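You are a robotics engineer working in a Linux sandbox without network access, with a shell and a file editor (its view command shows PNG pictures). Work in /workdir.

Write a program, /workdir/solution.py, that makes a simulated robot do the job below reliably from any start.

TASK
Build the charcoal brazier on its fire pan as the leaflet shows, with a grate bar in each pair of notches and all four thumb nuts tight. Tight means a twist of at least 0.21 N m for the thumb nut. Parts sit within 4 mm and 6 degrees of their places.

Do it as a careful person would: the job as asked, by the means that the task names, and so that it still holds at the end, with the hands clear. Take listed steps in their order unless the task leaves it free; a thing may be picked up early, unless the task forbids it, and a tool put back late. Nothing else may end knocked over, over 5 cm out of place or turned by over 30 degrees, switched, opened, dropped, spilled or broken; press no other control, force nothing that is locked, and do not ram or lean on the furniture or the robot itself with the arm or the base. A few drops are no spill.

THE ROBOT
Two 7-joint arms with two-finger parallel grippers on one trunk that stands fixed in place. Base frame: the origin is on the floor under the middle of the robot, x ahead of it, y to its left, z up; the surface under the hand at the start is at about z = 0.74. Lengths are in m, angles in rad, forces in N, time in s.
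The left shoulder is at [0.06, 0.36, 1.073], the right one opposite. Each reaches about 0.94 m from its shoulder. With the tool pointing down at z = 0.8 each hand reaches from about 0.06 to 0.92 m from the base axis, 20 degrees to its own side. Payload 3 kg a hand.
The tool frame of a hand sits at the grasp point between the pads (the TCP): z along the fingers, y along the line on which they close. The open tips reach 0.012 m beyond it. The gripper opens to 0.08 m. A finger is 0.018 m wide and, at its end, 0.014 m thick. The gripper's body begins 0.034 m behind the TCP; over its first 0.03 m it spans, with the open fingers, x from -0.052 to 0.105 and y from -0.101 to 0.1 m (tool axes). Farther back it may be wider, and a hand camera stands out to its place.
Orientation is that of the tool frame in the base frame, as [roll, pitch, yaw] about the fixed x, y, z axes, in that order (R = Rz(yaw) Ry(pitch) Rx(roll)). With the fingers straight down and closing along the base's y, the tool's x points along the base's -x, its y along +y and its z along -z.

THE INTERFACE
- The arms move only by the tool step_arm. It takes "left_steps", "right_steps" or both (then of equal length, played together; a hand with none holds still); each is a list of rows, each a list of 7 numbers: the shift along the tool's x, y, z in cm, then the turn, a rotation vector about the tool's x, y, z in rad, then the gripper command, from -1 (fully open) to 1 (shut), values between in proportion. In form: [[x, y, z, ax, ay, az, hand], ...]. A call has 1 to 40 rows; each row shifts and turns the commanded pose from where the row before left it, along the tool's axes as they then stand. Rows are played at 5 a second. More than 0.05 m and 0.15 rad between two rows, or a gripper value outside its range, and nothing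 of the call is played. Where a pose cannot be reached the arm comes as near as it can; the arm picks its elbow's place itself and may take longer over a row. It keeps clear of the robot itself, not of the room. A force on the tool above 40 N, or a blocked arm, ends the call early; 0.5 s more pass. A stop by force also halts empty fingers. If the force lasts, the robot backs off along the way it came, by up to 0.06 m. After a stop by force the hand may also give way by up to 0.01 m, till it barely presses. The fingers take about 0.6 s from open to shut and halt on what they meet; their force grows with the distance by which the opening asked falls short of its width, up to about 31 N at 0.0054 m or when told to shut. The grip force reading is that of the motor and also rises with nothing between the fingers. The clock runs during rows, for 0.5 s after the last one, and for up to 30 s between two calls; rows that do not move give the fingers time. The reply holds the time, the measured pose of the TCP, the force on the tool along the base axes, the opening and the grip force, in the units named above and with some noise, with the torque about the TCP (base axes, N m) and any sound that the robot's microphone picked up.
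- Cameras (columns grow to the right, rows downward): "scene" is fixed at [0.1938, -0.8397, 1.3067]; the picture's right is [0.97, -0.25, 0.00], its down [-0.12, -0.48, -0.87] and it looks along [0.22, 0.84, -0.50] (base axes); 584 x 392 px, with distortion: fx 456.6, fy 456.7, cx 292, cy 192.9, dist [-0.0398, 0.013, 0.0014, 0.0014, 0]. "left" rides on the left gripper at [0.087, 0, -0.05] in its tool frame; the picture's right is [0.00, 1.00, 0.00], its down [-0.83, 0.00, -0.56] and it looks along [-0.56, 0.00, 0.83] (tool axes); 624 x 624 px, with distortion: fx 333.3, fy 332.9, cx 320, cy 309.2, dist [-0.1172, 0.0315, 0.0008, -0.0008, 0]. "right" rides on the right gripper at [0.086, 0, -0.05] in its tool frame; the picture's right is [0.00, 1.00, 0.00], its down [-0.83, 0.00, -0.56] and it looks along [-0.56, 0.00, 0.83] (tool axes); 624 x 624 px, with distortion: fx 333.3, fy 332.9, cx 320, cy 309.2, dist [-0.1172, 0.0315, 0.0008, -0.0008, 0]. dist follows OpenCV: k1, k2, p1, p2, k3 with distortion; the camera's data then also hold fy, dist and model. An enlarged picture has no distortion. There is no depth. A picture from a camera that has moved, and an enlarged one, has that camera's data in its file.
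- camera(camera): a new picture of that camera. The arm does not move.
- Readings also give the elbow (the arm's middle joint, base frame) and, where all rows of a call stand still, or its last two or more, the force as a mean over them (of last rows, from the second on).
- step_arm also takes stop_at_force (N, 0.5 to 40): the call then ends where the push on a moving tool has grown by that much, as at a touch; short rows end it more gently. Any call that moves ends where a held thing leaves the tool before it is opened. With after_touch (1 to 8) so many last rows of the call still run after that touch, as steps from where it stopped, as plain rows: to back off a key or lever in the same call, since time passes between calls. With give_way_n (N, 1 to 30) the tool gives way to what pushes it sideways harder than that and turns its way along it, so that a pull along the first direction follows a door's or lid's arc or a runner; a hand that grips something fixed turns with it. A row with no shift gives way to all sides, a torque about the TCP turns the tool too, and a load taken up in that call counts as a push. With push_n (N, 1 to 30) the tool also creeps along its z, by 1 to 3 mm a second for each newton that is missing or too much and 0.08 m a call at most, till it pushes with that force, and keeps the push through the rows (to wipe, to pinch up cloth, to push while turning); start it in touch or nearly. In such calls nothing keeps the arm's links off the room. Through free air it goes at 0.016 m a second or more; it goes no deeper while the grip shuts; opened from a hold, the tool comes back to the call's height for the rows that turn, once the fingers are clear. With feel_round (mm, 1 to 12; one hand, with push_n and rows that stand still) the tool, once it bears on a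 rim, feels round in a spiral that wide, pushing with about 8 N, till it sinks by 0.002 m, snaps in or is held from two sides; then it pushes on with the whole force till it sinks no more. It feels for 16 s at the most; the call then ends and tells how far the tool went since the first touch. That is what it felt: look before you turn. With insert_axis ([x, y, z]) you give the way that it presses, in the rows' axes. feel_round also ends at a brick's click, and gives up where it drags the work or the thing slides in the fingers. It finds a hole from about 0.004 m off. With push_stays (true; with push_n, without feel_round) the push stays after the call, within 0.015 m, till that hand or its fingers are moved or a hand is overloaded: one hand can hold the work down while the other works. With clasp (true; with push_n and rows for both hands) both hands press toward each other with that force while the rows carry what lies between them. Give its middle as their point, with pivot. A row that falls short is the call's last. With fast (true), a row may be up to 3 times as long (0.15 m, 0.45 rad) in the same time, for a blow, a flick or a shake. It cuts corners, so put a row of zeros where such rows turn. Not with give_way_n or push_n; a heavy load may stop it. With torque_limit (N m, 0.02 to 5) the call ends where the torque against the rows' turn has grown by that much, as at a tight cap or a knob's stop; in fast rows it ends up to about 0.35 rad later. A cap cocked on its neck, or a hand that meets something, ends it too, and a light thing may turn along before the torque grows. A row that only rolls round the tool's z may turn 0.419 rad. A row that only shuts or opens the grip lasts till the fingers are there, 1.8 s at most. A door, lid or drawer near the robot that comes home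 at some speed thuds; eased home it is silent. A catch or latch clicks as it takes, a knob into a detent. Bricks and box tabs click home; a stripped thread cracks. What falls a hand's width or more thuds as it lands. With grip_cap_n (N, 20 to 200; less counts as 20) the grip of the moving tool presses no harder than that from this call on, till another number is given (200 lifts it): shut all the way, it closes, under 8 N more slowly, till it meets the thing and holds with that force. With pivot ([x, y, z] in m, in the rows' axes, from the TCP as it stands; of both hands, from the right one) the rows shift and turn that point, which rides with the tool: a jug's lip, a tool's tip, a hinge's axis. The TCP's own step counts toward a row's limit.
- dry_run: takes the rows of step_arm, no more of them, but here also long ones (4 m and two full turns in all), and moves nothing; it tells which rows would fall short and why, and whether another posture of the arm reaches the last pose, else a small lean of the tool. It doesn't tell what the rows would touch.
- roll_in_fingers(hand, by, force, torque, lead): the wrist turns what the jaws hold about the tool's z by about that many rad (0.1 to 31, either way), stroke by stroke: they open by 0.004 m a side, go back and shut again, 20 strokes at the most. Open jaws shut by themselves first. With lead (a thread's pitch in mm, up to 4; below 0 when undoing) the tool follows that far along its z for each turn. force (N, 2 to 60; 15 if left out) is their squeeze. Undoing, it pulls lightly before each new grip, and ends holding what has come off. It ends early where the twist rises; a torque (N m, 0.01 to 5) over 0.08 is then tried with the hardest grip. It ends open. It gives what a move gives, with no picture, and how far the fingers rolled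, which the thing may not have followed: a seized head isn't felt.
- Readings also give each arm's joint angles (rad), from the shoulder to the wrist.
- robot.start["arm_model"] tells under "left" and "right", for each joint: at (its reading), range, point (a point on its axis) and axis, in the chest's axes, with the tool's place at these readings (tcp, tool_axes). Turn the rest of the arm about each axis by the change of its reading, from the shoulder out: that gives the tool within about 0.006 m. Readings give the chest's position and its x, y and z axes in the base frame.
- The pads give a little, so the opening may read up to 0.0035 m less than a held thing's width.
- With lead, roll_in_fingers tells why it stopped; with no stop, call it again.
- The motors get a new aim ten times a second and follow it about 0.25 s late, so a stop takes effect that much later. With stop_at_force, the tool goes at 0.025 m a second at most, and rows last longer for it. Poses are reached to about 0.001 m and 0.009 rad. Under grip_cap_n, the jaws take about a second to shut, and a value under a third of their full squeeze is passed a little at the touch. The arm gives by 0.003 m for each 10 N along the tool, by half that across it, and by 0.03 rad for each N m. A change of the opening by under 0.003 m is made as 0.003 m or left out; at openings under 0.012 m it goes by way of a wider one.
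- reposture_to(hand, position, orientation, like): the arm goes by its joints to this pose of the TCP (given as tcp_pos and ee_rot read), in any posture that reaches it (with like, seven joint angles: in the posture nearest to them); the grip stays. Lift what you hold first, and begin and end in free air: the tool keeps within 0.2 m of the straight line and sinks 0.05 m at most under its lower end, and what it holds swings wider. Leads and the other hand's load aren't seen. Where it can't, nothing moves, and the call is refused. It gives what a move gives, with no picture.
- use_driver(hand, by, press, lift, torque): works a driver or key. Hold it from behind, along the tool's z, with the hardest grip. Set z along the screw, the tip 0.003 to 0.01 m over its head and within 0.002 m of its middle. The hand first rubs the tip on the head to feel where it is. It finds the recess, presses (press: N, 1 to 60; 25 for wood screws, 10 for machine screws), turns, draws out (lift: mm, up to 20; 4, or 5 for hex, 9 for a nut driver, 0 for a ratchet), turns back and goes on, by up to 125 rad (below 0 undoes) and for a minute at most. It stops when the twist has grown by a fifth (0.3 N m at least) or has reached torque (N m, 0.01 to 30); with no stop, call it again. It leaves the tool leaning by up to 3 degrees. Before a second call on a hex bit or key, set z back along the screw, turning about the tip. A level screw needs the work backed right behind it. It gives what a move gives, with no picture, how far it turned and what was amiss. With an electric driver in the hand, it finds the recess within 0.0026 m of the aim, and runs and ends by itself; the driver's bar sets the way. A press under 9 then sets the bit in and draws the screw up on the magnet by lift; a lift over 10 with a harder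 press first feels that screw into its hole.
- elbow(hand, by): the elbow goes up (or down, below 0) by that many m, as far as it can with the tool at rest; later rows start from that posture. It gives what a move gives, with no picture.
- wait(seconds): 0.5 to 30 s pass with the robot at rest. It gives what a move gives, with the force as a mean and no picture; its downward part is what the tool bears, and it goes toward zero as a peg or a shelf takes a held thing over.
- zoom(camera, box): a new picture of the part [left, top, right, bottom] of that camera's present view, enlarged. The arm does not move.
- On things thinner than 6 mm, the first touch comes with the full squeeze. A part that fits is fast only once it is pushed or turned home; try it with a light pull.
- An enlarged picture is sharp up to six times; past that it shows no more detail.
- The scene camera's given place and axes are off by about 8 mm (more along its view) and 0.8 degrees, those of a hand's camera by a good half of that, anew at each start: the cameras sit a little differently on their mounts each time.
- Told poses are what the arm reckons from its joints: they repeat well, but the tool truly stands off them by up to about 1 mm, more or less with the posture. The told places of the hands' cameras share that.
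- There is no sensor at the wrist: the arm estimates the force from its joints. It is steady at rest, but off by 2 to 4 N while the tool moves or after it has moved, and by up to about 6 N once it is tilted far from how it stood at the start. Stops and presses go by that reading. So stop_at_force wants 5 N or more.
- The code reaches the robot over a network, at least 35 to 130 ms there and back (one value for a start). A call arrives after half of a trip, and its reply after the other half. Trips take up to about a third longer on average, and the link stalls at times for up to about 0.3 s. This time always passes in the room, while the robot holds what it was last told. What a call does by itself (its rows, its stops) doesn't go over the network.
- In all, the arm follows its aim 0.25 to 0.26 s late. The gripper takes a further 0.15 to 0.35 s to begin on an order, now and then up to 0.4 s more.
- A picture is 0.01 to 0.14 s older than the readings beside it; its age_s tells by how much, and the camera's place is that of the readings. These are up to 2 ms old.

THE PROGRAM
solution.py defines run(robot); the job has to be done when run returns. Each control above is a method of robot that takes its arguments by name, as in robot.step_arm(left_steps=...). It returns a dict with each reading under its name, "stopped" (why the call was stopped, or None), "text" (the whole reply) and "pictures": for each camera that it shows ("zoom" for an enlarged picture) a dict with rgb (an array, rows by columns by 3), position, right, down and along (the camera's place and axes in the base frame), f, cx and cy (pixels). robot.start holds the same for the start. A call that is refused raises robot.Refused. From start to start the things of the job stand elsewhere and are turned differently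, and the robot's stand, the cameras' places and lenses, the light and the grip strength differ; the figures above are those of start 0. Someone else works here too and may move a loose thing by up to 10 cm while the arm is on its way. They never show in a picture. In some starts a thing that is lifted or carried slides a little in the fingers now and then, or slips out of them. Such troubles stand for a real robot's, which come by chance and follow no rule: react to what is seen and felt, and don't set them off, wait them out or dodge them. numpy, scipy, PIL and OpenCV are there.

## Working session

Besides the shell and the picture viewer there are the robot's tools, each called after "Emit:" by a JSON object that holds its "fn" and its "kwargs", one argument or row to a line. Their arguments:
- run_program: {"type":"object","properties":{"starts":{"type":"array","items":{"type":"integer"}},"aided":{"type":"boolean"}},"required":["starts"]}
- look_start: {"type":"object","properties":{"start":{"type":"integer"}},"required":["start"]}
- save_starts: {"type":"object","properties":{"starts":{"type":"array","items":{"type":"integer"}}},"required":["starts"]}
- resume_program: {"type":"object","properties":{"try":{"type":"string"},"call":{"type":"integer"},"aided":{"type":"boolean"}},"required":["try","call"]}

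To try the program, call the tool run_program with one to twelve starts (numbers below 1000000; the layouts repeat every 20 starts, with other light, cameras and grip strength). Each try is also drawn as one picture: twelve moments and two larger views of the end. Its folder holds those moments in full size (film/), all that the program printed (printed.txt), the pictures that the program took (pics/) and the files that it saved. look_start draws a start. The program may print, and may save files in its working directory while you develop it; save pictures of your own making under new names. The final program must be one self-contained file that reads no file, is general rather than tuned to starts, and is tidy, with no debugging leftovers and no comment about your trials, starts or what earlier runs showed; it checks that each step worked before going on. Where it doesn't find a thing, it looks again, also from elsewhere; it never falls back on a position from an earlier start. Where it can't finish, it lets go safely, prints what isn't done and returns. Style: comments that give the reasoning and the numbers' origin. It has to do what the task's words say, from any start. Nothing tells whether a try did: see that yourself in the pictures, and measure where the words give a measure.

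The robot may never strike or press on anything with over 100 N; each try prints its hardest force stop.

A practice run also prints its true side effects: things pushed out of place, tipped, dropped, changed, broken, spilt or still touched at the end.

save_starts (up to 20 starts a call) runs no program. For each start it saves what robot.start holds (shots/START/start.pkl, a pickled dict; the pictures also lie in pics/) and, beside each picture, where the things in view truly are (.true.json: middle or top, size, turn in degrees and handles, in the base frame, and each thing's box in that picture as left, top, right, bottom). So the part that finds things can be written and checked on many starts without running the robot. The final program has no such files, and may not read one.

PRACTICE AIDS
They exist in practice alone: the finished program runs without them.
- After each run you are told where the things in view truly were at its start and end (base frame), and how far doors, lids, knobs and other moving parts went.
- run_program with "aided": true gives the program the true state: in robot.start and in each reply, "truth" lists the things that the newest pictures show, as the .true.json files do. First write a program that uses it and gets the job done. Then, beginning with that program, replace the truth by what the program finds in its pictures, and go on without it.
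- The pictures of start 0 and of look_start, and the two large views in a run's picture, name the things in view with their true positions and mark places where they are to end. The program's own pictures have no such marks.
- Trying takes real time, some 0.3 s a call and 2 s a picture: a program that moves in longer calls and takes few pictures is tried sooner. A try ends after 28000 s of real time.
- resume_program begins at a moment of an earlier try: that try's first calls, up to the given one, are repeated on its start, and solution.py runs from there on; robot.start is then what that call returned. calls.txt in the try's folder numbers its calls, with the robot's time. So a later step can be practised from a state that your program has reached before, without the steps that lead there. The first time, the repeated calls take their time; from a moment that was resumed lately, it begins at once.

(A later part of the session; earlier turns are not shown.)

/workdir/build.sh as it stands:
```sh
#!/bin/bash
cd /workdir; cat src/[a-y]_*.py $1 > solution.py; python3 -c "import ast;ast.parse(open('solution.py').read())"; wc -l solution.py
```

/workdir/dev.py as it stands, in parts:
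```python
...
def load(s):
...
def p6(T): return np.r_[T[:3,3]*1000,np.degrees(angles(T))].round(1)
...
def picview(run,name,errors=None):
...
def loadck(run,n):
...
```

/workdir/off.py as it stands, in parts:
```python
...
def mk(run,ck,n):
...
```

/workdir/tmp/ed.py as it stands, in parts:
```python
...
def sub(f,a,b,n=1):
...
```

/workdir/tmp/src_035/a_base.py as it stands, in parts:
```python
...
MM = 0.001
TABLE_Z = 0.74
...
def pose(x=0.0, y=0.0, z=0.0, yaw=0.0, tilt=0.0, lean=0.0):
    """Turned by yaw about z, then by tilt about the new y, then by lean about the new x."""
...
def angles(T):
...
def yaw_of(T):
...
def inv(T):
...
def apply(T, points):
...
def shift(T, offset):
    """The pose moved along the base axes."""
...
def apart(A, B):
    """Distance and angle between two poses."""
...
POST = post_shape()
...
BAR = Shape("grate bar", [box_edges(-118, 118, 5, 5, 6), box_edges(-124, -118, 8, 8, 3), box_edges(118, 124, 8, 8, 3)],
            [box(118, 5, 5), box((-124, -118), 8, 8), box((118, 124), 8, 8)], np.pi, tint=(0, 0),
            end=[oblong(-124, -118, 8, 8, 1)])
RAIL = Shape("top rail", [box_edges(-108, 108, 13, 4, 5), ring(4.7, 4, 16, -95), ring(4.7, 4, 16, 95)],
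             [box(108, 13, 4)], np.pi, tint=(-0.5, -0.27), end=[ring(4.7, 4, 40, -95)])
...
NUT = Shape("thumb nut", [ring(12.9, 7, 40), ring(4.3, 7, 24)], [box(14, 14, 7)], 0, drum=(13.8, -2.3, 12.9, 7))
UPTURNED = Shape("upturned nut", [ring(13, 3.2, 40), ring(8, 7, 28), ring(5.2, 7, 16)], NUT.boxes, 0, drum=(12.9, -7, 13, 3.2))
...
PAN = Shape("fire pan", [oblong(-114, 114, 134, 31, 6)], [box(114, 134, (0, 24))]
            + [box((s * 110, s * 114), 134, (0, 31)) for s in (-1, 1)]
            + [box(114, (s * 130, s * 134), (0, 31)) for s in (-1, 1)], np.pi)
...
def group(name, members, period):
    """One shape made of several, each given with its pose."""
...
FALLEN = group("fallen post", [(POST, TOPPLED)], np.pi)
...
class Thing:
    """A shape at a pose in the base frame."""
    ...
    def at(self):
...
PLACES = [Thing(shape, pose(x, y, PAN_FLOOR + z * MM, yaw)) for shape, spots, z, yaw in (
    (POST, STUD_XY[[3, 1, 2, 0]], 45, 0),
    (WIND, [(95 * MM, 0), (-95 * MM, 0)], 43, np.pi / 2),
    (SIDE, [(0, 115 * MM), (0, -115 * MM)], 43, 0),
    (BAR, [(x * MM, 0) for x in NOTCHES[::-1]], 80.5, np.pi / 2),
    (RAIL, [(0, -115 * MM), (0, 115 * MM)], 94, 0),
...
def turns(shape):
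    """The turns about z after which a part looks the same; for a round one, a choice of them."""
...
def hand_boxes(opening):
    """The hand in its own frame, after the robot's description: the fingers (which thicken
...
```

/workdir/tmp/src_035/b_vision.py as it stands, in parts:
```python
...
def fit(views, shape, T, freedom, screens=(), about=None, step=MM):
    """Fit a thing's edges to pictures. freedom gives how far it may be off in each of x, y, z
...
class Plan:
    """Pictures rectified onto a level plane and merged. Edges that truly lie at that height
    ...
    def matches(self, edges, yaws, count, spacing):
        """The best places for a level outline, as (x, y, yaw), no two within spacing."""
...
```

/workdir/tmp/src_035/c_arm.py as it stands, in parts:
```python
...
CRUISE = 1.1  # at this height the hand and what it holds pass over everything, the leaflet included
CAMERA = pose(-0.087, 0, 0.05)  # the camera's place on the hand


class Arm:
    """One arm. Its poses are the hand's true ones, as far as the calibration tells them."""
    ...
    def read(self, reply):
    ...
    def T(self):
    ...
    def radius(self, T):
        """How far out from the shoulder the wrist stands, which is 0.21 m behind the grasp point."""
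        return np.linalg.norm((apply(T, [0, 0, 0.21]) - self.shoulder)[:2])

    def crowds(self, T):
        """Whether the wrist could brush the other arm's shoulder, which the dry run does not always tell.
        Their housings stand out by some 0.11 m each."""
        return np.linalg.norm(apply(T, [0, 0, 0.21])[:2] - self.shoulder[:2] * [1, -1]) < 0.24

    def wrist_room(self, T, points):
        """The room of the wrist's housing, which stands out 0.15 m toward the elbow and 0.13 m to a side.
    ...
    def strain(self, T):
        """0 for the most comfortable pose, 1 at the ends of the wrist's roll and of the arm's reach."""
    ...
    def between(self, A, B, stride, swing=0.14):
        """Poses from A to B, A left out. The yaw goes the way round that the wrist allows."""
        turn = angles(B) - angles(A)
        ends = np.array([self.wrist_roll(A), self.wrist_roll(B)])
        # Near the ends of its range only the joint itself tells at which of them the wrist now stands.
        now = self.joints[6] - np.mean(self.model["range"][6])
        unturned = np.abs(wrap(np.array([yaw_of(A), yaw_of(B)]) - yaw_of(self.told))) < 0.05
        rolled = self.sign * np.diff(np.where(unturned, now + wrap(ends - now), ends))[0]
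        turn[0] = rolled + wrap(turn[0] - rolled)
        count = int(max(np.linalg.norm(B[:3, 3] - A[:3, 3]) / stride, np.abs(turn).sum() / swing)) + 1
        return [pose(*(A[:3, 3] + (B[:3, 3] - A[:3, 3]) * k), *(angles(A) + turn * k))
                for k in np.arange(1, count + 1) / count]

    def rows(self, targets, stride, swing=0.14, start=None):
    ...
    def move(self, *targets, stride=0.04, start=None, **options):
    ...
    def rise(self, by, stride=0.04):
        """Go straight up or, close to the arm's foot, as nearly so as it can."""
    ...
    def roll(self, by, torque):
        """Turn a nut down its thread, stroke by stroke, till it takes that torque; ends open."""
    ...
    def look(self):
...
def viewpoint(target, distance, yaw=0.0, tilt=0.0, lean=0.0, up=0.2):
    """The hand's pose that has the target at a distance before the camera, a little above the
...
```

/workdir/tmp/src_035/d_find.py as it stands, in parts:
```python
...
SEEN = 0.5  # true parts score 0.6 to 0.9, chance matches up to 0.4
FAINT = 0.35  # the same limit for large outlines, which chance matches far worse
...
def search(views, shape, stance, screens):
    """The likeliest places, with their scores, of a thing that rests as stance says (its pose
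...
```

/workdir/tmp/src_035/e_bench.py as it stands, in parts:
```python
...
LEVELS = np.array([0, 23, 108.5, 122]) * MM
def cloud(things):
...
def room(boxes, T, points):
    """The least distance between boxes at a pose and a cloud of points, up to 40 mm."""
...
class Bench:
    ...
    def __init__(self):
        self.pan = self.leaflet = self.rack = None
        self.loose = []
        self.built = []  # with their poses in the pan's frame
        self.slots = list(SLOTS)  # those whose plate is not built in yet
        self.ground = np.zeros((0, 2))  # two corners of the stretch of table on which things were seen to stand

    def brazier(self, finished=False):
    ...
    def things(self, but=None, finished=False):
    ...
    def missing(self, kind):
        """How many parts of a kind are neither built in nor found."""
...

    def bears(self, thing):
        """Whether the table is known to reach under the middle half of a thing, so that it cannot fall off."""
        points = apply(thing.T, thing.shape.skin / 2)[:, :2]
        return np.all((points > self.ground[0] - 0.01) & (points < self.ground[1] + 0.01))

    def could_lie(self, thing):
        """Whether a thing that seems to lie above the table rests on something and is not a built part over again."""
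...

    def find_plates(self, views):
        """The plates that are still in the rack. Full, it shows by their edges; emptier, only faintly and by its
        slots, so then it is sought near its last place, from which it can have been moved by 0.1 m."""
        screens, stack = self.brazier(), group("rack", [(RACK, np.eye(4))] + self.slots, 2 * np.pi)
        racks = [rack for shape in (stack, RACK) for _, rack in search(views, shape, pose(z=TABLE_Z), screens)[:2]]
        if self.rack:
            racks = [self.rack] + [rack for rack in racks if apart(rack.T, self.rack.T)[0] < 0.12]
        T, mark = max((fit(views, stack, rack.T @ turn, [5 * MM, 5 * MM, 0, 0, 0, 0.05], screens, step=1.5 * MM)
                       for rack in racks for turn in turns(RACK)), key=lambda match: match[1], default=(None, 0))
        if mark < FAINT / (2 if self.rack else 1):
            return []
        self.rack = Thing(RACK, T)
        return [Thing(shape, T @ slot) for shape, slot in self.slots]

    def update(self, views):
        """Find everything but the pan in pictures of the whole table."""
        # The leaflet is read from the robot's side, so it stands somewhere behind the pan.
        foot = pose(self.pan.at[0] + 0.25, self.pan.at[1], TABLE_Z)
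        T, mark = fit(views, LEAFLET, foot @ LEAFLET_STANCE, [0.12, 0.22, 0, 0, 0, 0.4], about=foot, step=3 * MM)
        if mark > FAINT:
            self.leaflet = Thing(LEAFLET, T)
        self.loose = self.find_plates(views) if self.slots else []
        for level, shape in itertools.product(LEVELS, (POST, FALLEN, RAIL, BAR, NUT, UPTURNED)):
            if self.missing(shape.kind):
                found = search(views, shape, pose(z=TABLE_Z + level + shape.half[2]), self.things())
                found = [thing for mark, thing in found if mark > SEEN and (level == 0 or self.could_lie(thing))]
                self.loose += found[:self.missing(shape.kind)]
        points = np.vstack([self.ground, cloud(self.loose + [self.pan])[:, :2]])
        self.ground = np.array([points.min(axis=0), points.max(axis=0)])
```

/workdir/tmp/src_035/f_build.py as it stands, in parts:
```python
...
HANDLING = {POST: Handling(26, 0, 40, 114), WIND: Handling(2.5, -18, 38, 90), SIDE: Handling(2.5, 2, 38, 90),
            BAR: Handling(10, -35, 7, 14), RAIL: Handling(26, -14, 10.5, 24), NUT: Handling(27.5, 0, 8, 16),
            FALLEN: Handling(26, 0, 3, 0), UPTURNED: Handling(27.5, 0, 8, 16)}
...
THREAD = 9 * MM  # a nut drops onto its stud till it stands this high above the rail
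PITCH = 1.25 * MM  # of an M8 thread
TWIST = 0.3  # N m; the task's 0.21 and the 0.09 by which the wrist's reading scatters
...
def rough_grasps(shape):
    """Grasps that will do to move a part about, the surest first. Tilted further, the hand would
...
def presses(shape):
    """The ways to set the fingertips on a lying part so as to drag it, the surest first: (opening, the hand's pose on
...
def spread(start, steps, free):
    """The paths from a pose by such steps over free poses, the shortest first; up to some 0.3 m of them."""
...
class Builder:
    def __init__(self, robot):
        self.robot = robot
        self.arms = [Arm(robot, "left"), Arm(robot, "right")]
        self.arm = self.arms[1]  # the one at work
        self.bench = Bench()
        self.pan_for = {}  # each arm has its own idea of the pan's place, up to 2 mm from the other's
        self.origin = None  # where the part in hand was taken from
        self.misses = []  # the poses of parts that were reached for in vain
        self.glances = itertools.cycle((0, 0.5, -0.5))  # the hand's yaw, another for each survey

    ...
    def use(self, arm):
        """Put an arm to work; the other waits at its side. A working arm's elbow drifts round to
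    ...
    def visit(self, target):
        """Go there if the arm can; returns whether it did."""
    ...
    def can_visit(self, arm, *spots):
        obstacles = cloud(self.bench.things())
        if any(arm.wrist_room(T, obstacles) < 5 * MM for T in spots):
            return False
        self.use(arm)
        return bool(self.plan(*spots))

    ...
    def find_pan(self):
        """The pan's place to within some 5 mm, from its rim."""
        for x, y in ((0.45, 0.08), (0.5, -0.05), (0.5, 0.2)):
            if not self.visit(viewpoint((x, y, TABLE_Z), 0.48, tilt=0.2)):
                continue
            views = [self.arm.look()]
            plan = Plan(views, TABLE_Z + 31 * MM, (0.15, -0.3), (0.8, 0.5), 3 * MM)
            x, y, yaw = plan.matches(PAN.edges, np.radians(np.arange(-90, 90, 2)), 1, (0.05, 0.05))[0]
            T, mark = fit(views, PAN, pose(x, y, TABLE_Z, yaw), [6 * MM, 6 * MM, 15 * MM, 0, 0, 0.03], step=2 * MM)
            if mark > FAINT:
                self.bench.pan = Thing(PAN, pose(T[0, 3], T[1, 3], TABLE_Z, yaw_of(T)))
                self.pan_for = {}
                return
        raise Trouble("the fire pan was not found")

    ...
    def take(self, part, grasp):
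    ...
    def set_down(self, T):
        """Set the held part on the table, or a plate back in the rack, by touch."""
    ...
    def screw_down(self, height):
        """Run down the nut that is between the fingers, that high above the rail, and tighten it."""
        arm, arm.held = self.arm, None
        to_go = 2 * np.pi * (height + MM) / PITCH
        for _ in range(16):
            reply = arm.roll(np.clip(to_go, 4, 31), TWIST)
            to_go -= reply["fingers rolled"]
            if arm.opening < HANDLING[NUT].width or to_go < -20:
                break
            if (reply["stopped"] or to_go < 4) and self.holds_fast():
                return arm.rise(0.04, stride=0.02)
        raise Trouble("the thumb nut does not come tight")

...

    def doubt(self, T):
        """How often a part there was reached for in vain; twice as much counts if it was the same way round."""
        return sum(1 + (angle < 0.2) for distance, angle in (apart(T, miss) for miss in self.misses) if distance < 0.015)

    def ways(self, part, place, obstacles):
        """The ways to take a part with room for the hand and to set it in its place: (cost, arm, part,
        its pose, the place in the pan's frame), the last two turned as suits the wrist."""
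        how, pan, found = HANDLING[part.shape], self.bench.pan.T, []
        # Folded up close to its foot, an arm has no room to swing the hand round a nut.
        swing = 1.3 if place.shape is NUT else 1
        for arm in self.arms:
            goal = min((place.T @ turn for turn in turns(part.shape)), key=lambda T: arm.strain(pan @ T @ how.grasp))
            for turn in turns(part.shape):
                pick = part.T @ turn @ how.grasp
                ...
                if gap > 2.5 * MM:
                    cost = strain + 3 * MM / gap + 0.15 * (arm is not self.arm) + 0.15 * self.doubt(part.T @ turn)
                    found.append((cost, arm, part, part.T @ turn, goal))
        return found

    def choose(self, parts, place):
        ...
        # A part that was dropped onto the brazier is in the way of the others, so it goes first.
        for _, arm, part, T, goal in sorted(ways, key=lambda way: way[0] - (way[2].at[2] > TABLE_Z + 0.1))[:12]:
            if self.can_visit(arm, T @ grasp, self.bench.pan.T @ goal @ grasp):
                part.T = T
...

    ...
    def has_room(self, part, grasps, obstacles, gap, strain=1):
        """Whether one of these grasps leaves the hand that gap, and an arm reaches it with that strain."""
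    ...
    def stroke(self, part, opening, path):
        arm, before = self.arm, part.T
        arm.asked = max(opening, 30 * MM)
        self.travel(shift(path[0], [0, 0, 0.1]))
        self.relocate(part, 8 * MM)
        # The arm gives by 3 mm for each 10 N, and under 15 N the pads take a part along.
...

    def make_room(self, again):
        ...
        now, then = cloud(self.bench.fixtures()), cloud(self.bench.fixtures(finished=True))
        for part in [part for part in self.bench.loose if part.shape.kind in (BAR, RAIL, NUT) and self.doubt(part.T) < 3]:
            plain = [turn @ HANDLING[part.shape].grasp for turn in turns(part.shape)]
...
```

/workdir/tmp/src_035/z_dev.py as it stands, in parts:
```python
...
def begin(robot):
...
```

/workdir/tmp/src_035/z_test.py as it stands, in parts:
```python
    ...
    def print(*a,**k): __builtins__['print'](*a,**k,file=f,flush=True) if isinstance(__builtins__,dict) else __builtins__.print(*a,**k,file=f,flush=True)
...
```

```bash
cd /workdir && grep -n "def take" -A16 tmp/src_032/f_build.py | head -24; grep -h "out of reach" runs/03[25]*/dbg.txt | grep -v dry | sed 's/  */ /g; s/F \[[^]]*\]//; s/hand out of reach, approached as far as the arm can//' | cut -c1-190 | awk '!s[$3 substr($6,1,4) substr($7,1,5)]++' | head -30; grep -h "take \(left\|right\)" runs/03[25]*/dbg.txt | python3 -c "
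import sys,re,numpy as np
for l in sys.stdin:
    m=re.search(r'take (\w+) (.*?) \[\s*(\S+)\s+(\S+)\s+(\S+?)\s*\].* q (\[.*\])',l)
    s=360 if m[1]=='left' else -360
    r=np.hypot(float(m[3])-60,float(m[4])-s)
    if r<305: print(m[1],m[2],m[3],m[4],m[5],round(r),m[6])
"
```

```text
343:    def take(self, part, grasp):
344-        arm, how = self.arm, HANDLING[part.shape]
345-        self.misses.append(part.T)
346-        if part.shape in PLATES:
347-            self.relocate(part, 8 * MM, self.close_views(part))
348-        arm.asked = how.opening
349-        self.travel(shift(part.T @ grasp, [0, 0, 0.13]))
350-        self.relocate(part, 8 * MM)
351-        arm.move(shift(part.T @ grasp, [0, 0, 0.035]), stride=5 * MM, stop_at_force=10)
352-        self.relocate(part, 3 * MM)
353-        arm.approach(arm.levelled(part.T @ grasp), [0.025, 0])
354-        arm.grip(0)
355-        if not how.holds(arm.opening):
356-            arm.grip(how.opening)
357-            raise Trouble(f"the {part.shape.name} did not come between the fingers")
358-        arm.held, arm.gripped = Thing(part.shape, inv(arm.T) @ part.T), arm.opening
359-        self.misses.pop()
[732] step_arm right p [0.3393 0.3717 1.0508]  w 0.0224 | right : row 3 (row 3: the arm is stretched; short by 0.006 m and 0.0 rad) 
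[1289] step_arm right p [0.3368 0.3686 1.0577]  w 0.0099 | right : row 4 (row 4: the arm is stretched; short by 0.03 m and 0.0 rad) 
[907] step_arm right p [ 0.3446 -0.3683 0.8135]  w 0.0224 | right : row 15 (row 15: the arm would meet the robot's body; short by 0.005 m and 0.0 rad) 
[918] step_arm left p [0.3436 0.362 0.8169]  w 0.0222 | left : row 15 (row 15: the arm would meet the robot's body; short by 0.005 m and 0.0 rad) 
[1161] step_arm left p [0.3453 0.3638 0.8132]  w 0.0218 | left : row 15 (row 15: the arm would meet the robot's body; short by 0.003 m and 0.0 rad) 
[1219] step_arm left p [0.3435 0.3667 0.8147]  w 0.022 | left : row 16 (row 16: the arm would meet the robot's body; short by 0.004 m and 0.0 rad) 
[1277] step_arm left p [0.3444 0.3625 0.8126]  w 0.022 | left : row 16 (row 16: the arm would meet the robot's body; short by 0.005 m and 0.0 rad) 
[1393] step_arm left p [0.3438 0.3629 0.8153]  w 0.022 | left : row 15 (row 15: the arm would meet the robot's body; short by 0.004 m and 0.0 rad) 
[389] step_arm right p [ 0.3242 -0.4154 0.9137]  w 0.0384 | right : row 10 (row 10: the arm would meet the robot's body; short by 0.005 m and 0.0 rad) 
[983] step_arm right p [0.2962 0.339 0.9534]  w 0.0097 | right : row 5 (row 5: the arm is stretched; short by 0.02 m and 0.0 rad) 
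[1546] step_arm right p [0.5624 0.2418 1.0493]  w 0.0797 | right : row 3 (row 3: the arm is stretched; short by 0.04 m and 0.0 rad) 
left grate bar 285.3 333.4 91.1 227 [-0.7 -1.4  2.1  2.9  1.5  1.1 -1.8]
right post 346.9 -345. 27. 287 [ 0.8 -0.3 -1.   3.  -0.8  0.4  0.1]
right post 363.9 -374.7 59.2 304 [-0.  -0.2 -0.1  3.  -0.   0.3 -1.1]
left grate bar 343.3 438.6 -87.3 294 [ 1.7 -0.3 -2.4  2.9 -1.3  0.2 -1. ]
left grate bar 287. 412.4 89.9 233 [-1.   0.1  0.6  3.   1.   0.5  0.2]
left grate bar 334.1 468.1 -88.3 295 [ 0.2  0.2 -0.4  2.9  1.   0.1 -2.7]
left grate bar 280.9 477.9 -88.4 250 [-1.9 -1.   1.9  2.9  1.7  0.9 -3.2]
left grate bar 255. 328. 79.3 198 [-1.6  0.2  1.1  3.   0.7  0.5  0.3]
right thumb nut 329.5 -232.2 67.5 298 [ 0.1  0.2  0.1  2.9 -0.7  0.  -0.2]
left grate bar 338.4 411.9 -95.4 283 [ 0.3  0.2 -0.3  2.9  1.   0.1 -2.7]
left grate bar 276.5 465.9 90. 241 [-1.5  0.1  1.   3.   0.7  0.2  0.4]
left grate bar 223.6 330. 94.4 166 [-0.3 -1.4  2.   3.   1.6  1.3 -1.5]
left grate bar 336.2 467.8 -88.4 296 [ 0.3  0.2 -0.5  2.9  1.1  0.1 -2.8]
left grate bar 282.4 477.4 -88.5 251 [-1.9 -1.   1.9  2.9  1.7  0.9 -3.2]
right thumb nut 330.2 -234. 67.5 298 [ 0.1  0.2  0.2  2.9 -0.8  0.  -0.2]
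right thumb nut 340.6 -265.4 45. 296 [-0.1  0.2  0.2  2.9 -0.9  0.   0.2]
left grate bar 337.7 436.1 -91.7 288 [ 1.7 -0.3 -2.4  2.9 -1.3  0.2 -1. ]
left grate bar 275.6 418.5 81. 223 [-1.6 -1.3  1.8  3.   1.8  1.6 -0. ]
right post 347.1 -345.2 27. 287 [-0.7 -0.3  1.   3.   0.8  0.4 -0.9]
left grate bar 339. 428.5 -93.4 287 [ 0.1  0.2 -0.2  2.9  0.9  0.  -2.6]
left grate bar 240.4 417.2 95.5 189 [-2.2 -0.8  1.8  3.   1.5  1.3 -0.2]
right post 364.1 -374. 59.1 304 [ 0.  -0.2 -0.1  3.  -0.1  0.3 -1. ]
left grate bar 336.3 451.8 -95.4 291 [ 0.3  0.2 -0.4  2.9  1.   0.1 -2.8]
left grate bar 280.6 445.1 86. 236 [-1.9 -0.6  1.8  3.   1.5  0.9 -0. ]
```

```bash
cd /workdir && sed -n 384,390p runs/035_start113/calls.txt | tr '\n' ';'; sed -n 914,919p runs/035_start110/calls.txt | tr '\n' ';'; cat > src/z_foot.py <<'E'

def run(robot):
    import re
    d=__import__('pickle').load(open('/workdir/runs/035_start113/ck%s.pkl'%CK,'rb'))
    class S:
        def __getattr__(s,k): return getattr(robot,k)
    s=S(); s.start={**robot.start,**d['start']}
    arm=Arm(s,'right'); arm.asked=0.038; top=arm.T
    def say(t): print(t,(arm.T[:3,3]*1000).round(),arm.joints.round(2))
    def dry(T,stride):
        t=robot.dry_run(right_steps=[[float(v) for v in x] for x in arm.rows([T],stride)])['text']; print('  dry',stride,t[:150])
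    say('start'); low=shift(top,[0,0,-0.1]); end=shift(top,[0,0,-0.13])
    for st in (0.3,0.03,0.005): dry(end,st)
    for k in range(8):
        arm.move(low,stride=5*MM,exact=False,stop_at_force=10); say(k)
        if apart(arm.T,low)[0]<0.002: break
    arm.move(top,exact=False); arm.move(top,exact=False); say('top')
    arm.read(robot.elbow(hand='right',by=-0.02)); say('elbow')
    dry(end,0.005)
    for k in range(3):
        arm.move(low,stride=5*MM,exact=False,stop_at_force=10); say(k)
        if apart(arm.T,low)[0]<0.002: break
E
echo "CK=$(ls runs/035_start113 | grep '^ck' | head -1 | tr -dc 0-9)" >> src/z_foot.py; ./build.sh src/z_foot.py
```

```text
384 527.9 s zoom;385 528.2 s dry_run;386 532.6 s step_arm;387 532.7 s camera;388 532.8 s zoom;389 535.7 s step_arm;390 537.5 s step_arm;914 1274.8 s zoom;915 1275.0 s dry_run;916 1279.9 s step_arm;917 1280.0 s camera;918 1283.7 s step_arm;919 1287.5 s step_arm;1769 solution.py
```

Emit:
{"fn": "resume_program", "kwargs": {
  "try": "035_start113",
  "call": 388,
  "aided": true
}}

```text
start 113: the program ran to its end; ended at 549 s after 18 calls; force stops 0; side effects: none; picture: runs/037_start113/film.png
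truly, at the start (base frame, m): grooved post middle [0.541, -0.424, 0.785], turned -24.0 degrees; grate bar middle [0.245, 0.259, 0.748], turned -86.0 degrees; grooved post middle [0.323, -0.416, 0.785], turned -91.0 degrees; grate bar middle [0.297, 0.302, 0.748], turned -87.0 degrees; grooved post middle [0.485, -0.401, 0.785], turned 146.0 degrees; grate bar middle [0.342, 0.298, 0.748], turned -92.0 degrees; grooved post middle [0.533, -0.281, 0.785], turned 175.0 degrees; grate bar middle [0.39, 0.298, 0.748], turned -91.0 degrees; vented wind plate middle [0.391, -0.258, 0.791], turned -97.0 degrees; notched side plate middle [0.301, -0.248, 0.791], turned -97.0 degrees; top rail middle [0.442, 0.305, 0.744], turned 89.0 degrees; vented wind plate middle [0.436, -0.263, 0.791], turned -97.0 degrees; notched side plate middle [0.346, -0.253, 0.791], turned -97.0 degrees; top rail middle [0.597, 0.362, 0.744], turned 88.0 degrees; thumb nut middle [0.58, -0.03, 0.747], turned 56.0 degrees; thumb nut middle [0.557, -0.13, 0.747], turned 19.0 degrees
truly, at the end (base frame, m): grooved post middle [0.496, 0.125, 0.809], turned 90.0 degrees; grate bar middle [0.245, 0.259, 0.748], turned -86.0 degrees; grooved post middle [0.323, -0.416, 0.785], turned -91.0 degrees; grate bar middle [0.297, 0.302, 0.748], turned -87.0 degrees; grooved post middle [0.496, -0.105, 0.809], turned -180.0 degrees; grate bar middle [0.342, 0.298, 0.748], turned -92.0 degrees; grooved post middle [0.306, 0.125, 0.809], turned -180.0 degrees; grate bar middle [0.39, 0.298, 0.748], turned -91.0 degrees; vented wind plate middle [0.391, -0.258, 0.791], turned -97.0 degrees; notched side plate middle [0.301, -0.248, 0.791], turned -97.0 degrees; top rail middle [0.442, 0.305, 0.744],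 turned 89.0 degrees; vented wind plate middle [0.436, -0.263, 0.791], turned -97.0 degrees; notched side plate middle [0.346, -0.253, 0.791], turned -97.0 degrees; top rail middle [0.597, 0.362, 0.744], turned 88.0 degrees; thumb nut middle [0.61, -0.231, 0.747], turned 55.0 degrees; thumb nut middle [0.581, -0.171, 0.747], turned 108.0 degrees
start [ 324. -415.  955.] [ 0.35 -0.91 -0.71  3.03 -0.66  0.99 -1.29]
  dry 0.3 right hand would fall short: row 1 (row 1: the arm would meet the robot's body; short by 0.088 m and 0.0 rad; another posture of the arm reaches the l
  dry 0.03 right hand would fall short: row 2, 3, 4, 5 (row 2: the arm would meet the robot's body; short by 0.009 m and 0.0 rad; another posture of the arm reac
  dry 0.005 right hand would fall short: row 10, 11, 12, 13, 14, 15, 16, 17, 18, 19, 20, 21, 22, 23, 24, 25, 26, 27 (row 10: the arm would meet the robot's body; 
0 [ 325. -415.  912.] [ 0.6  -0.97 -1.1   3.03 -1.04  1.02 -1.07]
1 [ 325. -415.  912.] [ 0.6  -0.97 -1.1   3.03 -1.04  1.02 -1.07]
2 [ 325. -415.  912.] [ 0.6  -0.97 -1.1   3.03 -1.04  1.02 -1.07]
3 [ 325. -415.  912.] [ 0.6  -0.97 -1.1   3.03 -1.04  1.02 -1.07]
4 [ 325. -415.  912.] [ 0.6  -0.97 -1.1   3.03 -1.04  1.02 -1.07]
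5 [ 325. -415.  912.] [ 0.6  -0.97 -1.1   3.03 -1.04  1.02 -1.07]
6 [ 325. -415.  912.] [ 0.6  -0.97 -1.1   3.03 -1.04  1.02 -1.07]
7 [ 325. -415.  912.] [ 0.6  -0.97 -1.1   3.03 -1.04  1.02 -1.07]
top [ 324. -415.  954.] [ 0.57 -1.09 -0.95  3.   -0.9   1.17 -1.11]
elbow [ 325. -415.  954.] [ 0.6  -1.13 -0.98  3.   -0.93  1.21 -1.08]
  dry 0.005 right hand would fall short: row 10, 11, 12, 13, 14, 15, 16, 17, 18, 19, 20, 21, 22, 23, 24, 25, 26 (row 10: the arm would meet the robot's body; shor
0 [ 325. -416.  910.] [ 0.6  -0.96 -1.1   3.03 -1.04  1.01 -1.07]
1 [ 325. -416.  910.] [ 0.6  -0.96 -1.1   3.03 -1.04  1.01 -1.07]
2 [ 325. -416.  910.] [ 0.6  -0.96 -1.1   3.03 -1.04  1.01 -1.07]
```

```bash
cd /workdir && cat tmp/ed.py; cat tmp/t2.py; cat > tmp/e1.py <<'E'
import sys; sys.path.insert(0,'/workdir/tmp')
from ed import sub
# descents
sub('src/c_arm.py','''        """Poses from A to B, A left out. The yaw goes the way round that the wrist allows."""''',
'''        """Poses from A to B, A left out. The yaw goes the way round that the wrist allows. Downward the
        usual stride is cut to 10 mm: a blow from above then ends at some 80 N, although a stop comes 0.25 s late."""''')
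sub('src/c_arm.py','''        count = int(max(np.linalg.norm(B[:3, 3] - A[:3, 3]) / stride, np.abs(turn).sum() / swing)) + 1
''','''        way = B[:3, 3] - A[:3, 3]
        count = int(max(np.linalg.norm(way) / stride, -way[2] / max(0.01, stride / 4), np.abs(turn).sum() / swing)) + 1
''')
sub('src/c_arm.py','''        return [pose(*(A[:3, 3] + (B[:3, 3] - A[:3, 3]) * k), *(angles(A) + turn * k))
                for k in np.arange(1, count + 1) / count]''','''        return [pose(*(A[:3, 3] + way * k), *(angles(A) + turn * k)) for k in np.arange(1, count + 1) / count]''')
sub('src/c_arm.py','''CAMERA = pose(-0.087, 0, 0.05)  # the camera's place on the hand
''','''CAMERA = pose(-0.087, 0, 0.05)  # the camera's place on the hand
WRIST = pose(z=0.21)  # and that of the wrist's middle
''')
sub('src/c_arm.py','''        """How far out from the shoulder the wrist stands, which is 0.21 m behind the grasp point."""
        return np.linalg.norm((apply(T, [0, 0, 0.21]) - self.shoulder)[:2])''','''        """How far out from the shoulder the wrist stands."""
        return np.linalg.norm((T @ WRIST)[:2, 3] - self.shoulder[:2])''')
sub('src/c_arm.py','''np.linalg.norm(apply(T, [0, 0, 0.21])[:2] - self.shoulder[:2] * [1, -1])''','''np.linalg.norm((T @ WRIST)[:2, 3] - self.shoulder[:2] * [1, -1])''')
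# nut height
sub('src/f_build.py','''        to_go = 2 * np.pi * (height + MM) / PITCH
        for _ in range(16):
            reply = arm.roll(np.clip(to_go, 4, 31), TWIST)
            to_go -= reply["fingers rolled"]
''','''        to_go = 2 * np.pi * (height + MM) / PITCH
        for _ in range(16):
            reply = arm.roll(np.clip(to_go, 4, 31), TWIST)
            to_go -= reply["fingers rolled"]
            # Rolling takes the hand down faster than the nut, and a fingertip that met the rail would drag the brazier.
            arm.rise(NUT_TOP + max(to_go * PITCH / (2 * np.pi) + 2 * MM, 4 * MM) - arm.told[2, 3])
''')
sub('src/f_build.py','''PITCH = 1.25 * MM''','''NUT_TOP = TABLE_Z + PLACES[-1].at[2] + NUT.half[2]  # when it is tight
PITCH = 1.25 * MM''')
# misses
sub('src/f_build.py','''        self.misses = []  # the poses of parts that were reached for in vain
''','')
sub('src/e_bench.py','''        self.ground = np.zeros((0, 2))''','''        self.misses = []  # each reach that was in vain: the arm, the hand's pose and where the part was thought to be
        self.ground = np.zeros((0, 2))''')
sub('src/e_bench.py','''    def bears(self, thing):''','''    def misses_at(self, thing):
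        return sum(np.linalg.norm(thing.at - at) < 0.02 for _, _, at in self.misses)

    def doubt(self, arm, T):
        """How often an arm has reached in vain with its wrist there; it counts twice if the hand was turned alike."""
        gaps = [apart(T @ WRIST, hand @ WRIST) for who, hand, _ in self.misses if who is arm]
        return sum(1 + (angle < 0.2) for distance, angle in gaps if distance < 0.015)

    def bears(self, thing):''')
sub('src/f_build.py','''    def doubt(self, T):
        """How often a part there was reached for in vain; twice as much counts if it was the same way round."""
        return sum(1 + (angle < 0.2) for distance, angle in (apart(T, miss) for miss in self.misses) if distance < 0.015)

''','')
sub('src/f_build.py','''0.15 * self.doubt(part.T @ turn)''','''0.15 * self.bench.doubt(arm, pick)''')
sub('src/f_build.py','''        self.misses.append(part.T)
''','''        self.bench.misses.append((arm, part.T @ grasp, part.at))
''')
sub('src/f_build.py','''        self.misses.pop()
''','''        self.bench.misses.pop()
''')
sub('src/f_build.py','''        obstacles = cloud(self.bench.things())
        if any(arm.wrist_room(T, obstacles) < 5 * MM for T in spots):
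            return False
''','''        """Close to its foot an arm may fail at a pose that it reaches from another posture, so two misses rule it out."""
        obstacles = cloud(self.bench.things())
        if self.bench.doubt(arm, spots[0]) > 2 or any(arm.wrist_room(T, obstacles) < 5 * MM for T in spots):
            return False
''')
sub('src/f_build.py','''        arm, before = self.arm, part.T
        arm.asked = max(opening, 30 * MM)
''','''        arm, before = self.arm, part.T
        self.bench.misses.append((arm, path[0], part.at))
        arm.asked = max(opening, 30 * MM)
''')
sub('src/f_build.py','''and self.doubt(part.T) < 3]''','''and self.bench.misses_at(part) < 3]''')
sub('src/f_build.py','''key=lambda way: way[0] - (way[2].at[2] > TABLE_Z + 0.1))[:12]:''','''key=lambda way: way[0] - (way[2].at[2] > TABLE_Z + 0.1))[:12]:''')
sub('src/f_build.py','''cost = strain + 3 * MM / gap + 0.15 * (arm is not self.arm) + 0.15 * self.bench.doubt(arm, pick)
''','''cost = strain + 3 * MM / gap + 0.15 * (arm is not self.arm) + 0.15 * self.bench.doubt(arm, pick)
''')
sub('src/e_bench.py','''        for level, shape in itertools.product(LEVELS, (POST, FALLEN, RAIL, BAR, NUT, UPTURNED)):
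            if self.missing(shape.kind):
                found = search(views, shape, pose(z=TABLE_Z + level + shape.half[2]), self.things())
                found = [thing for mark, thing in found if mark > SEEN and (level == 0 or self.could_lie(thing))]
                self.loose += found[:self.missing(shape.kind)]
''','''        # Fallen posts come last, since a bar or a rail with its shadow can pass for one.
        for level, shape in itertools.product(LEVELS, (POST, RAIL, BAR, NUT, UPTURNED, FALLEN)):
            if self.missing(shape.kind):
                found = search(views, shape, pose(z=TABLE_Z + level + shape.half[2]), self.things())
                # A weak match that was reached for in vain was a chance one.
                found = [thing for mark, thing in found
                         if mark > SEEN + 0.05 * min(self.misses_at(thing), 3) and (level == 0 or self.could_lie(thing))]
                self.loose += found[:self.missing(shape.kind)]
''')
E
python3 tmp/e1.py
```

```text
import re
def sub(f,a,b,n=1):
    s=open('src/'+f).read(); assert s.count(a)>=1,(f,a); assert n==0 or s.count(a)==n,(f,a,s.count(a)); open('src/'+f,'w').write(s.replace(a,b))
import sys,re; sys.path.insert(0,'/workdir')
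from off import *
kind=sys.argv[1]; N=int(sys.argv[2]); rng=np.random.default_rng(int(sys.argv[3]))
stage={'post':2,'bar':9,'rail':12,'nut':15}[kind]
def ck(run):
    for f in glob.glob(f'runs/{run}/ck*.pkl'):
        d=pickle.load(open(f,'rb'))
        if len(d['bench'][2])==stage: return int(re.findall(r'ck(\d+)',f)[0]),d['ground']
runs=[(f'032_start{s}',s%20) for s in (4,10,102,108,109,118,119)]; cks={r:ck(r) for r,_ in runs}
n=bad=0; fails=[]
while n<N:
    run,s=runs[rng.integers(len(runs))]; b=mk(run,cks[run][0],s); e=b.bench; e.ground=cks[run][1]; place=PLACES[stage]
    def cv(arm,*sp):
        ob=cloud(e.things()); b.arm=arm
        return all(0.22<arm.radius(T)<0.82 and not arm.crowds(T) and arm.wrist_room(T,ob)>5*MM for T in sp)
    b.can_visit=cv
    e.loose=[t for t in e.loose if t.shape is not place.shape or rng.random()<0]
    sh=FALLEN if kind=='post' else place.shape
    x,y=rng.uniform(-.2,.21),rng.uniform(-.36,.36); yaw=rng.uniform(0,3.14) if kind!='bar' or rng.random()<.3 else rng.normal(1.57,.25)
    yaw*=kind!='nut'
    f=Thing(sh,pose(e.pan.at[0]+x,e.pan.at[1]+y,TABLE_Z+sh.half[2],yaw))
    if kind=='post' and abs(x)<.11 and abs(y)<.13: f.T[2,3]+=0.0245
    if any(t.touches(f,0.0002) or f.touches(t,0) for t in e.things()): continue
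    e.loose.append(f); e.ground=np.array([np.minimum(e.ground[0],cloud([f]).min(0)[:2]),np.maximum(e.ground[1],cloud([f]).max(0)[:2])]); t=time.time(); log=[]; n+=1
    def st(p,o,path): log.append('drag'); p.T=path[-1]@inv(path[0])@p.T
    b.stroke=st; b.take=lambda p,g:(log.append(b.arm.side[0]),e.loose.remove(p),setattr(b,'sh',p.shape)); b.set_down=lambda T:e.loose.append(Thing(b.sh,T))
    T0=f.T.copy()
    try: b.pick_for(place); r='ok'
    except Trouble as x_: r='FAIL'; bad+=1; fails.append((run,cks[run][0],T0))
    if r=='FAIL' or 'drag' in log: print(run[4:],p6(e.pan.T)[:2].astype(int),int(x*1000),int(y*1000),int(np.degrees(yaw)),r,''.join(x[0] for x in log),round(time.time()-t),flush=True)
print(kind,bad,'of',n); pickle.dump(fails,open(f'tmp/fail_{kind}.pkl','wb'))Traceback (most recent call last):
  File "/workdir/tmp/e1.py", line 4, in <module>
    sub('src/c_arm.py','''        """Poses from A to B, A left out. The yaw goes the way round that the wrist allows."""''',
    ~~~^^^^^^^^^^^^^^^^^^^^^^^^^^^^^^^^^^^^^^^^^^^^^^^^^^^^^^^^^^^^^^^^^^^^^^^^^^^^^^^^^^^^^^^^^^^^^^^^^^^^^^^^^^^^^^^^^^^^^
    '''        """Poses from A to B, A left out. The yaw goes the way round that the wrist allows. Downward the
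    ^^^^^^^^^^^^^^^^^^^^^^^^^^^^^^^^^^^^^^^^^^^^^^^^^^^^^^^^^^^^^^^^^^^^^^^^^^^^^^^^^^^^^^^^^^^^^^^^^^^^^^^^^^^
            usual stride is cut to 10 mm: a blow from above then ends at some 80 N, although a stop comes 0.25 s late."""''')
            ^^^^^^^^^^^^^^^^^^^^^^^^^^^^^^^^^^^^^^^^^^^^^^^^^^^^^^^^^^^^^^^^^^^^^^^^^^^^^^^^^^^^^^^^^^^^^^^^^^^^^^^^^^^^^^^^^
  File "/workdir/tmp/ed.py", line 3, in sub
    s=open('src/'+f).read(); assert s.count(a)>=1,(f,a); assert n==0 or s.count(a)==n,(f,a,s.count(a)); open('src/'+f,'w').write(s.replace(a,b))
      ~~~~^^^^^^^^^^
FileNotFoundError: [Errno 2] No such file or directory: 'src/src/c_arm.py'
```

```bash
cd /workdir && sed -i "s#sub('src/#sub('#g" tmp/e1.py && python3 tmp/e1.py && cat > tmp/e2.py <<'E'
import sys; sys.path.insert(0,'/workdir/tmp')
from ed import sub
sub('f_build.py','''        """The pan's place to within some 5 mm, from its rim."""
        for x, y in ((0.45, 0.08), (0.5, -0.05), (0.5, 0.2)):
            if not self.visit(viewpoint((x, y, TABLE_Z), 0.48, tilt=0.2)):
                continue
            views = [self.arm.look()]
            plan = Plan(views, TABLE_Z + 31 * MM, (0.15, -0.3), (0.8, 0.5), 3 * MM)
            x, y, yaw = plan.matches(PAN.edges, np.radians(np.arange(-90, 90, 2)), 1, (0.05, 0.05))[0]
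            T, mark = fit(views, PAN, pose(x, y, TABLE_Z, yaw), [6 * MM, 6 * MM, 15 * MM, 0, 0, 0.03], step=2 * MM)
            if mark > FAINT:
                self.bench.pan = Thing(PAN, pose(T[0, 3], T[1, 3], TABLE_Z, yaw_of(T)))
                self.pan_for = {}
                return
''','''        for x, y in ((0.45, 0.08), (0.5, -0.05), (0.5, 0.2)):
            if self.visit(viewpoint((x, y, TABLE_Z), 0.48, tilt=0.2)) and self.bench.find_pan([self.arm.look()]):
                self.pan_for = {}
                return
''')
sub('e_bench.py','''    def find_plates(self, views):''','''    def find_pan(self, views):
        """Find the pan to within some 5 mm; returns whether it was seen. Bare, it shows by its rim. Once parts
        hide that, it is sought together with them near its last place."""
        if self.built:
            whole = group("brazier", [(PAN, np.eye(4))] + [(part.shape, part.T) for part in self.built], np.pi)
            T, mark = fit(views, whole, self.pan.T, [0.1, 0.1, 0, 0, 0, 0.3], step=2 * MM)
        else:
            plan = Plan(views, TABLE_Z + 31 * MM, (0.15, -0.3), (0.8, 0.5), 3 * MM)
            x, y, yaw = plan.matches(PAN.edges, np.radians(np.arange(-90, 90, 2)), 1, (0.05, 0.05))[0]
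            T, mark = fit(views, PAN, pose(x, y, TABLE_Z, yaw), [6 * MM, 6 * MM, 15 * MM, 0, 0, 0.03], step=2 * MM)
        if mark > FAINT:
            self.pan = Thing(PAN, pose(T[0, 3], T[1, 3], TABLE_Z, yaw_of(T)))
        return mark > FAINT

    def find_plates(self, views):''')
E
python3 tmp/e2.py; cat > tmp/t6.py <<'E'
import sys,os,re; sys.path.insert(0,'/workdir')
from off import *
def pics(run):
    d=f'runs/{run}/pics/'
    fs=sorted([x[:-5] for x in os.listdir(d) if x.endswith('json')],key=lambda x:int(x.split('_')[0]))
    return [(x,json.load(open(d+x+'.json'))) for x in fs]
if __name__=='__main__':
  for run,ck in (('035_start105',1279),('035_start1',1484)):
    ck=max(c for c in [int(x[2:-4]) for x in os.listdir('runs/'+run) if x.startswith('ck')] if c<=ck)
    st=viewpoint((0.45,0.08,TABLE_Z),0.48,tilt=0.2)@CAMERA
    n=0
    for x,j in pics(run):
        if 'zoom' not in x and 'scene' not in x and int(x.split('_')[0])>900 and np.linalg.norm(np.array(j['position'])-st[:3,3])<0.015:
            e,err=loadck(run,ck); v=picview(run,x,err[0 if 'left' in x else 1]); t=time.time()
            whole=group("brazier", [(PAN, np.eye(4))] + [(part.shape, part.T) for part in e.built], np.pi)
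            for off in (pose(),pose(0.06,-0.05,0,0.15),pose(-0.07,0.04,0,-0.2)):
                T,m=fit([v],whole,e.pan.T@off,[0.1,0.1,0,0,0,0.3],step=2*MM)
                print(run,x,len(e.built),p6(e.pan.T@off)[[0,1,3]],p6(T)[[0,1,3]],round(m,2),round(time.time()-t,1))
            n+=1
            if n>1: break
E
./py tmp/t6.py
```

```text
035_start105 1400_left 16 [499.2  58.5  -0.3] [464.3  38.6  -3.4] 0.42 0.9
035_start105 1400_left 16 [558.9   8.2   8.3] [504.3  35.8  -3.4] 0.69 1.5
035_start105 1400_left 16 [429.4  98.9 -11.8] [504.6  36.1  -3.2] 0.69 2.0
035_start105 1427_left 16 [499.2  58.5  -0.3] [464.1  37.9  -3.4] 0.41 0.7
035_start105 1427_left 16 [558.9   8.2   8.3] [504.   35.8  -3.4] 0.69 1.3
035_start105 1427_left 16 [429.4  98.9 -11.8] [503.8  36.3  -3.3] 0.68 1.9
035_start1 1594_left 10 [449.7 110.9   0.1] [456.7  92.2  -6.9] 0.55 0.7
035_start1 1594_left 10 [509.7  61.    8.7] [456.7  92.2  -6.9] 0.55 1.2
035_start1 1594_left 10 [379.6 150.8 -11.4] [456.7  92.2  -6.9] 0.55 1.8
035_start1 1621_left 10 [449.7 110.9   0.1] [456.7  92.   -7. ] 0.55 0.6
035_start1 1621_left 10 [509.7  61.    8.7] [456.7  92.1  -7. ] 0.55 1.1
035_start1 1621_left 10 [379.6 150.8 -11.4] [456.6  92.   -6.9] 0.55 1.6
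```

```bash
cd /workdir && cat > tmp/e2.py <<'E'
import sys; sys.path.insert(0,'/workdir/tmp')
from ed import sub
sub('e_bench.py','''            T, mark = fit(views, whole, self.pan.T, [0.1, 0.1, 0, 0, 0, 0.3], step=2 * MM)
''','''            # One wide search would be so coarse as to take one grate bar for the next.
            T, mark = max((fit(views, whole, self.pan.T @ pose(x, y), [0.025, 0.025, 0, 0, 0, 0.25], step=2 * MM)
                           for x, y in itertools.product(np.arange(-2, 3) * 0.04, repeat=2)), key=lambda match: match[1])
''')
E
python3 tmp/e2.py; cat > tmp/t7.py <<'E'
import sys; sys.path.insert(0,'/workdir/tmp')
from t6 import *
for run,ck,x in (('035_start105',1279,'1400_left'),('035_start1',1484,'1594_left')):
    for off in (pose(),pose(0.06,-0.05,0,0.15),pose(-0.07,0.04,0,-0.2)):
        e,err=loadck(run,ck); v=picview(run,x,err[0]); t=time.time(); e.pan.T=e.pan.T@off
        print(e.find_pan([v]),p6(e.pan.T),round(time.time()-t,1))
# lane bar
run='035_start104'; cks=sorted(int(x[2:-4]) for x in os.listdir('runs/'+run) if x.startswith('ck')); print(cks)
b=mk(run,1178 if 1178 in cks else 1179,4); e=b.bench
print(p6(e.pan.T),p6(e.leaflet.T)); print([(t.shape.name,*p6(t.T)[[0,1,3]].tolist()) for t in e.loose])
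E
./py tmp/t7.py; cat tmp/t4.py
```

```text
True [504.1  35.7 740.   -3.4   0.    0. ] 9.6
True [504.4  35.9 740.   -3.5   0.    0. ] 9.7
True [504.4  35.8 740.   -3.4   0.    0. ] 9.2
True [456.7  92.3 740.   -7.    0.    0. ] 8.5
True [456.8  92.2 740.   -6.9   0.    0. ] 8.3
True [456.6  92.1 740.   -7.    0.    0. ] 8.8
[125, 257, 371, 484, 611, 694, 763, 832, 901, 953, 1002, 1133, 1179, 1231, 1555, 1681, 1869, 1987, 2056]
[401.1 159.3 740.   -0.3   0.    0. ] [736.  172.7 861.6   3.9 -55.    0. ]
[('top rail', 435.8, 571.3, 91.9), ('top rail', 637.5, 546.0, 157.5), ('grate bar', 557.9, 188.9, 85.7), ('thumb nut', 479.1, 372.7, 0.0), ('thumb nut', 596.7, 47.3, 0.0), ('thumb nut', 330.0, -234.2, 0.0), ('thumb nut', 556.4, 15.0, 0.0)]
import sys,re; sys.path.insert(0,'/workdir')
from off import *
kind=sys.argv[1]; sh={'post':FALLEN,'bar':BAR,'rail':RAIL,'nut':NUT}[kind]; ims=[]
for run,ck,T in pickle.load(open(f'tmp/fail_{kind}.pkl','rb'))[:12]:
    b=mk(run,ck,int(run[9:])%20); e=b.bench; e.ground=pickle.load(open(f'runs/{run}/ck{ck}.pkl','rb'))['ground']
    e.loose=[t for t in e.loose if t.shape is not sh.kind]; f=Thing(sh,T); e.loose.append(f)
    im=np.full((260,480,3),255,np.uint8)
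    def px(P): return np.c_[240-(P[:,1]-e.pan.at[1])*430, 150-(P[:,0]-e.pan.at[0])*430].astype(np.int32)
    for t in e.things():
        for bx in t.shape.boxes:
            c=apply(t.T,np.array(list(itertools.product(*bx.T)))); cv2.polylines(im,[cv2.convexHull(px(c))],True,(0,0,255) if t is f else (0,0,0),1)
    g=px(e.ground); cv2.rectangle(im,tuple(g[0].tolist()),tuple(g[1].tolist()),(0,160,0)); ims.append(im)
while len(ims)%3: ims.append(ims[0]*0)
cv2.imwrite('tmp/m.png',np.vstack([np.hstack(ims[i:i+3]) for i in range(0,len(ims),3)]))
```

```bash
cd /workdir && cat > tmp/t8.py <<'E'
import sys; sys.path.insert(0,'/workdir/tmp')
from t6 import *
run='035_start104'; b=mk(run,1179,4); e=b.bench; e.ground=pickle.load(open(f'runs/{run}/ck1179.pkl','rb'))['ground']; print(e.ground)
part=[t for t in e.loose if t.shape is BAR][0]; ob=e.obstacles(part); n=0
for opening,press,steps in presses(BAR):
    T=part.T
    for arm in b.arms:
        v=arm.strain(T@press),arm.wrist_room(T@press,ob),room(hand_boxes(opening),T@press,ob),room(BAR.boxes,T,ob),e.bears(part)
        if v[0]<1.3 and v[2]>0.003:
            def free(T): return (arm.strain(T @ press) < 1.3 and arm.wrist_room(T @ press, ob) > 5 * MM and room(hand_boxes(opening), T @ press, ob) > 3 * MM and room(BAR.boxes, T, ob) > .004 and e.bears(Thing(BAR, T)))
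            ps=list(spread(T,steps,free)) if free(T) else []
            ends=np.array([p6(p[-1])[[0,1,3]] for p in ps]) if ps else np.zeros((1,3))
            print(arm.side,p6(press),np.round(v,3),len(ps),ends.min(0),ends.max(0),sum(b.has_room(Thing(BAR,p[-1]),rough_grasps(BAR),ob,8*MM,0.85) for p in ps[::5])); n+=1
    if n>14: break
E
./py tmp/t8.py
```

```text
[[ 0.2062 -0.3688]
 [ 0.7425  0.7024]]
left [ 0.  0. 17. 90.  0.  0.] [0.778 0.037 0.005 0.026 1.   ] 10 [556.8 157.9  85.7] [578.6 262.6  85.7] 0
right [ 0.  0. 17. 90.  0.  0.] [0.783 0.037 0.005 0.026 1.   ] 10 [556.8 157.9  85.7] [578.6 262.6  85.7] 0
left [  0.    5.1  19.1  90.  -17.2   0. ] [0.778 0.04  0.005 0.026 1.   ] 4 [555.7 159.   85.7] [559.1 203.9  85.7] 0
right [  0.    5.1  19.1  90.  -17.2   0. ] [0.895 0.024 0.005 0.026 1.   ] 4 [555.7 159.   85.7] [559.1 203.9  85.7] 0
left [-99.2   5.1  19.1  90.  -17.2   0. ] [0.717 0.04  0.008 0.026 1.   ] 4 [557.9 158.6  85.7] [565.4 188.9  89.1] 0
right [-99.2   5.1  19.1  90.  -17.2   0. ] [0.701 0.04  0.008 0.026 1.   ] 4 [557.9 158.6  85.7] [565.4 188.9  89.1] 0
left [-99.2   2.9  19.7  90.  -25.8   0. ] [0.727 0.025 0.006 0.026 1.   ] 3 [550.5 174.   82.2] [557.9 189.7  85.7] 0
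right [-99.2   2.9  19.7  90.  -25.8   0. ] [0.76  0.015 0.006 0.026 1.   ] 3 [550.5 174.   82.2] [557.9 189.7  85.7] 0
left [-12.5   0.   20.6  90.    0.   14.3] [0.77  0.02  0.005 0.026 1.   ] 11 [555.7 157.9  85.7] [578.6 262.6  85.7] 0
right [-12.5   0.   20.6  90.    0.   14.3] [0.881 0.02  0.005 0.026 1.   ] 11 [555.7 157.9  85.7] [578.6 262.6  85.7] 0
left [ 12.5  -0.   20.6  90.    0.  -14.3] [0.787 0.008 0.004 0.026 1.   ] 13 [556.8 157.9  85.7] [579.7 277.5  85.7] 0
right [ 12.5  -0.   20.6  90.    0.  -14.3] [0.695 0.003 0.004 0.026 1.   ] 0 [0. 0. 0.] [0. 0. 0.] 0
```

```bash
cd /workdir && ls runs/035_start1 | grep '^ck' | tr -dc '0-9\n' | sort -n | head -3; cat > src/z_foot.py <<'E'

def run(robot):
    b=begin(robot); e=b.bench; arm=b.arms[0]; b.use(arm)
    for shape in (BAR,RAIL):
        part=max([t for t in e.loose if t.shape is shape],key=lambda t:-abs(t.at[0]-0.48))
        for along in (0.28,0.45,0.57,0.8):
            gs=[turn@pose(along*shape.half[0],0,HANDLING[shape].grasp[2,3]) for turn in turns(shape)]
            g=min(gs,key=lambda g:arm.strain(part.T@g))
            try:
                b.take(part,g); T=arm.T; up=shift(T,[0,0,0.24]); arm.move(up); arm.move(shift(up,[0,0.1,0]),up)
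                r=b.robot.camera(camera='left')
                c=min([t for t in r['truth'] if t['name']==shape.name],key=lambda t:np.linalg.norm(t['centre']-arm.T[:3,3]))
                print(shape.name,along,(apply(inv(arm.told),c['centre'])*1000).round(1),c.get('tilt'),arm.force,arm.torque)
                arm.move(shift(T,[0,0,0.05]),stride=0.005,stop_at_force=15); b.set_down(part.T); part=e.loose[-1]
            except Trouble as t: print(shape.name,along,t); break
E
c=$(ls runs/035_start1 | grep '^ck' | tr -dc '0-9\n' | sort -n | head -1); echo "035_start1 $c" > resume.txt; ./build.sh "src/z_dev.py src/z_foot.py"
```

```text
136
247
289
1926 solution.py
```

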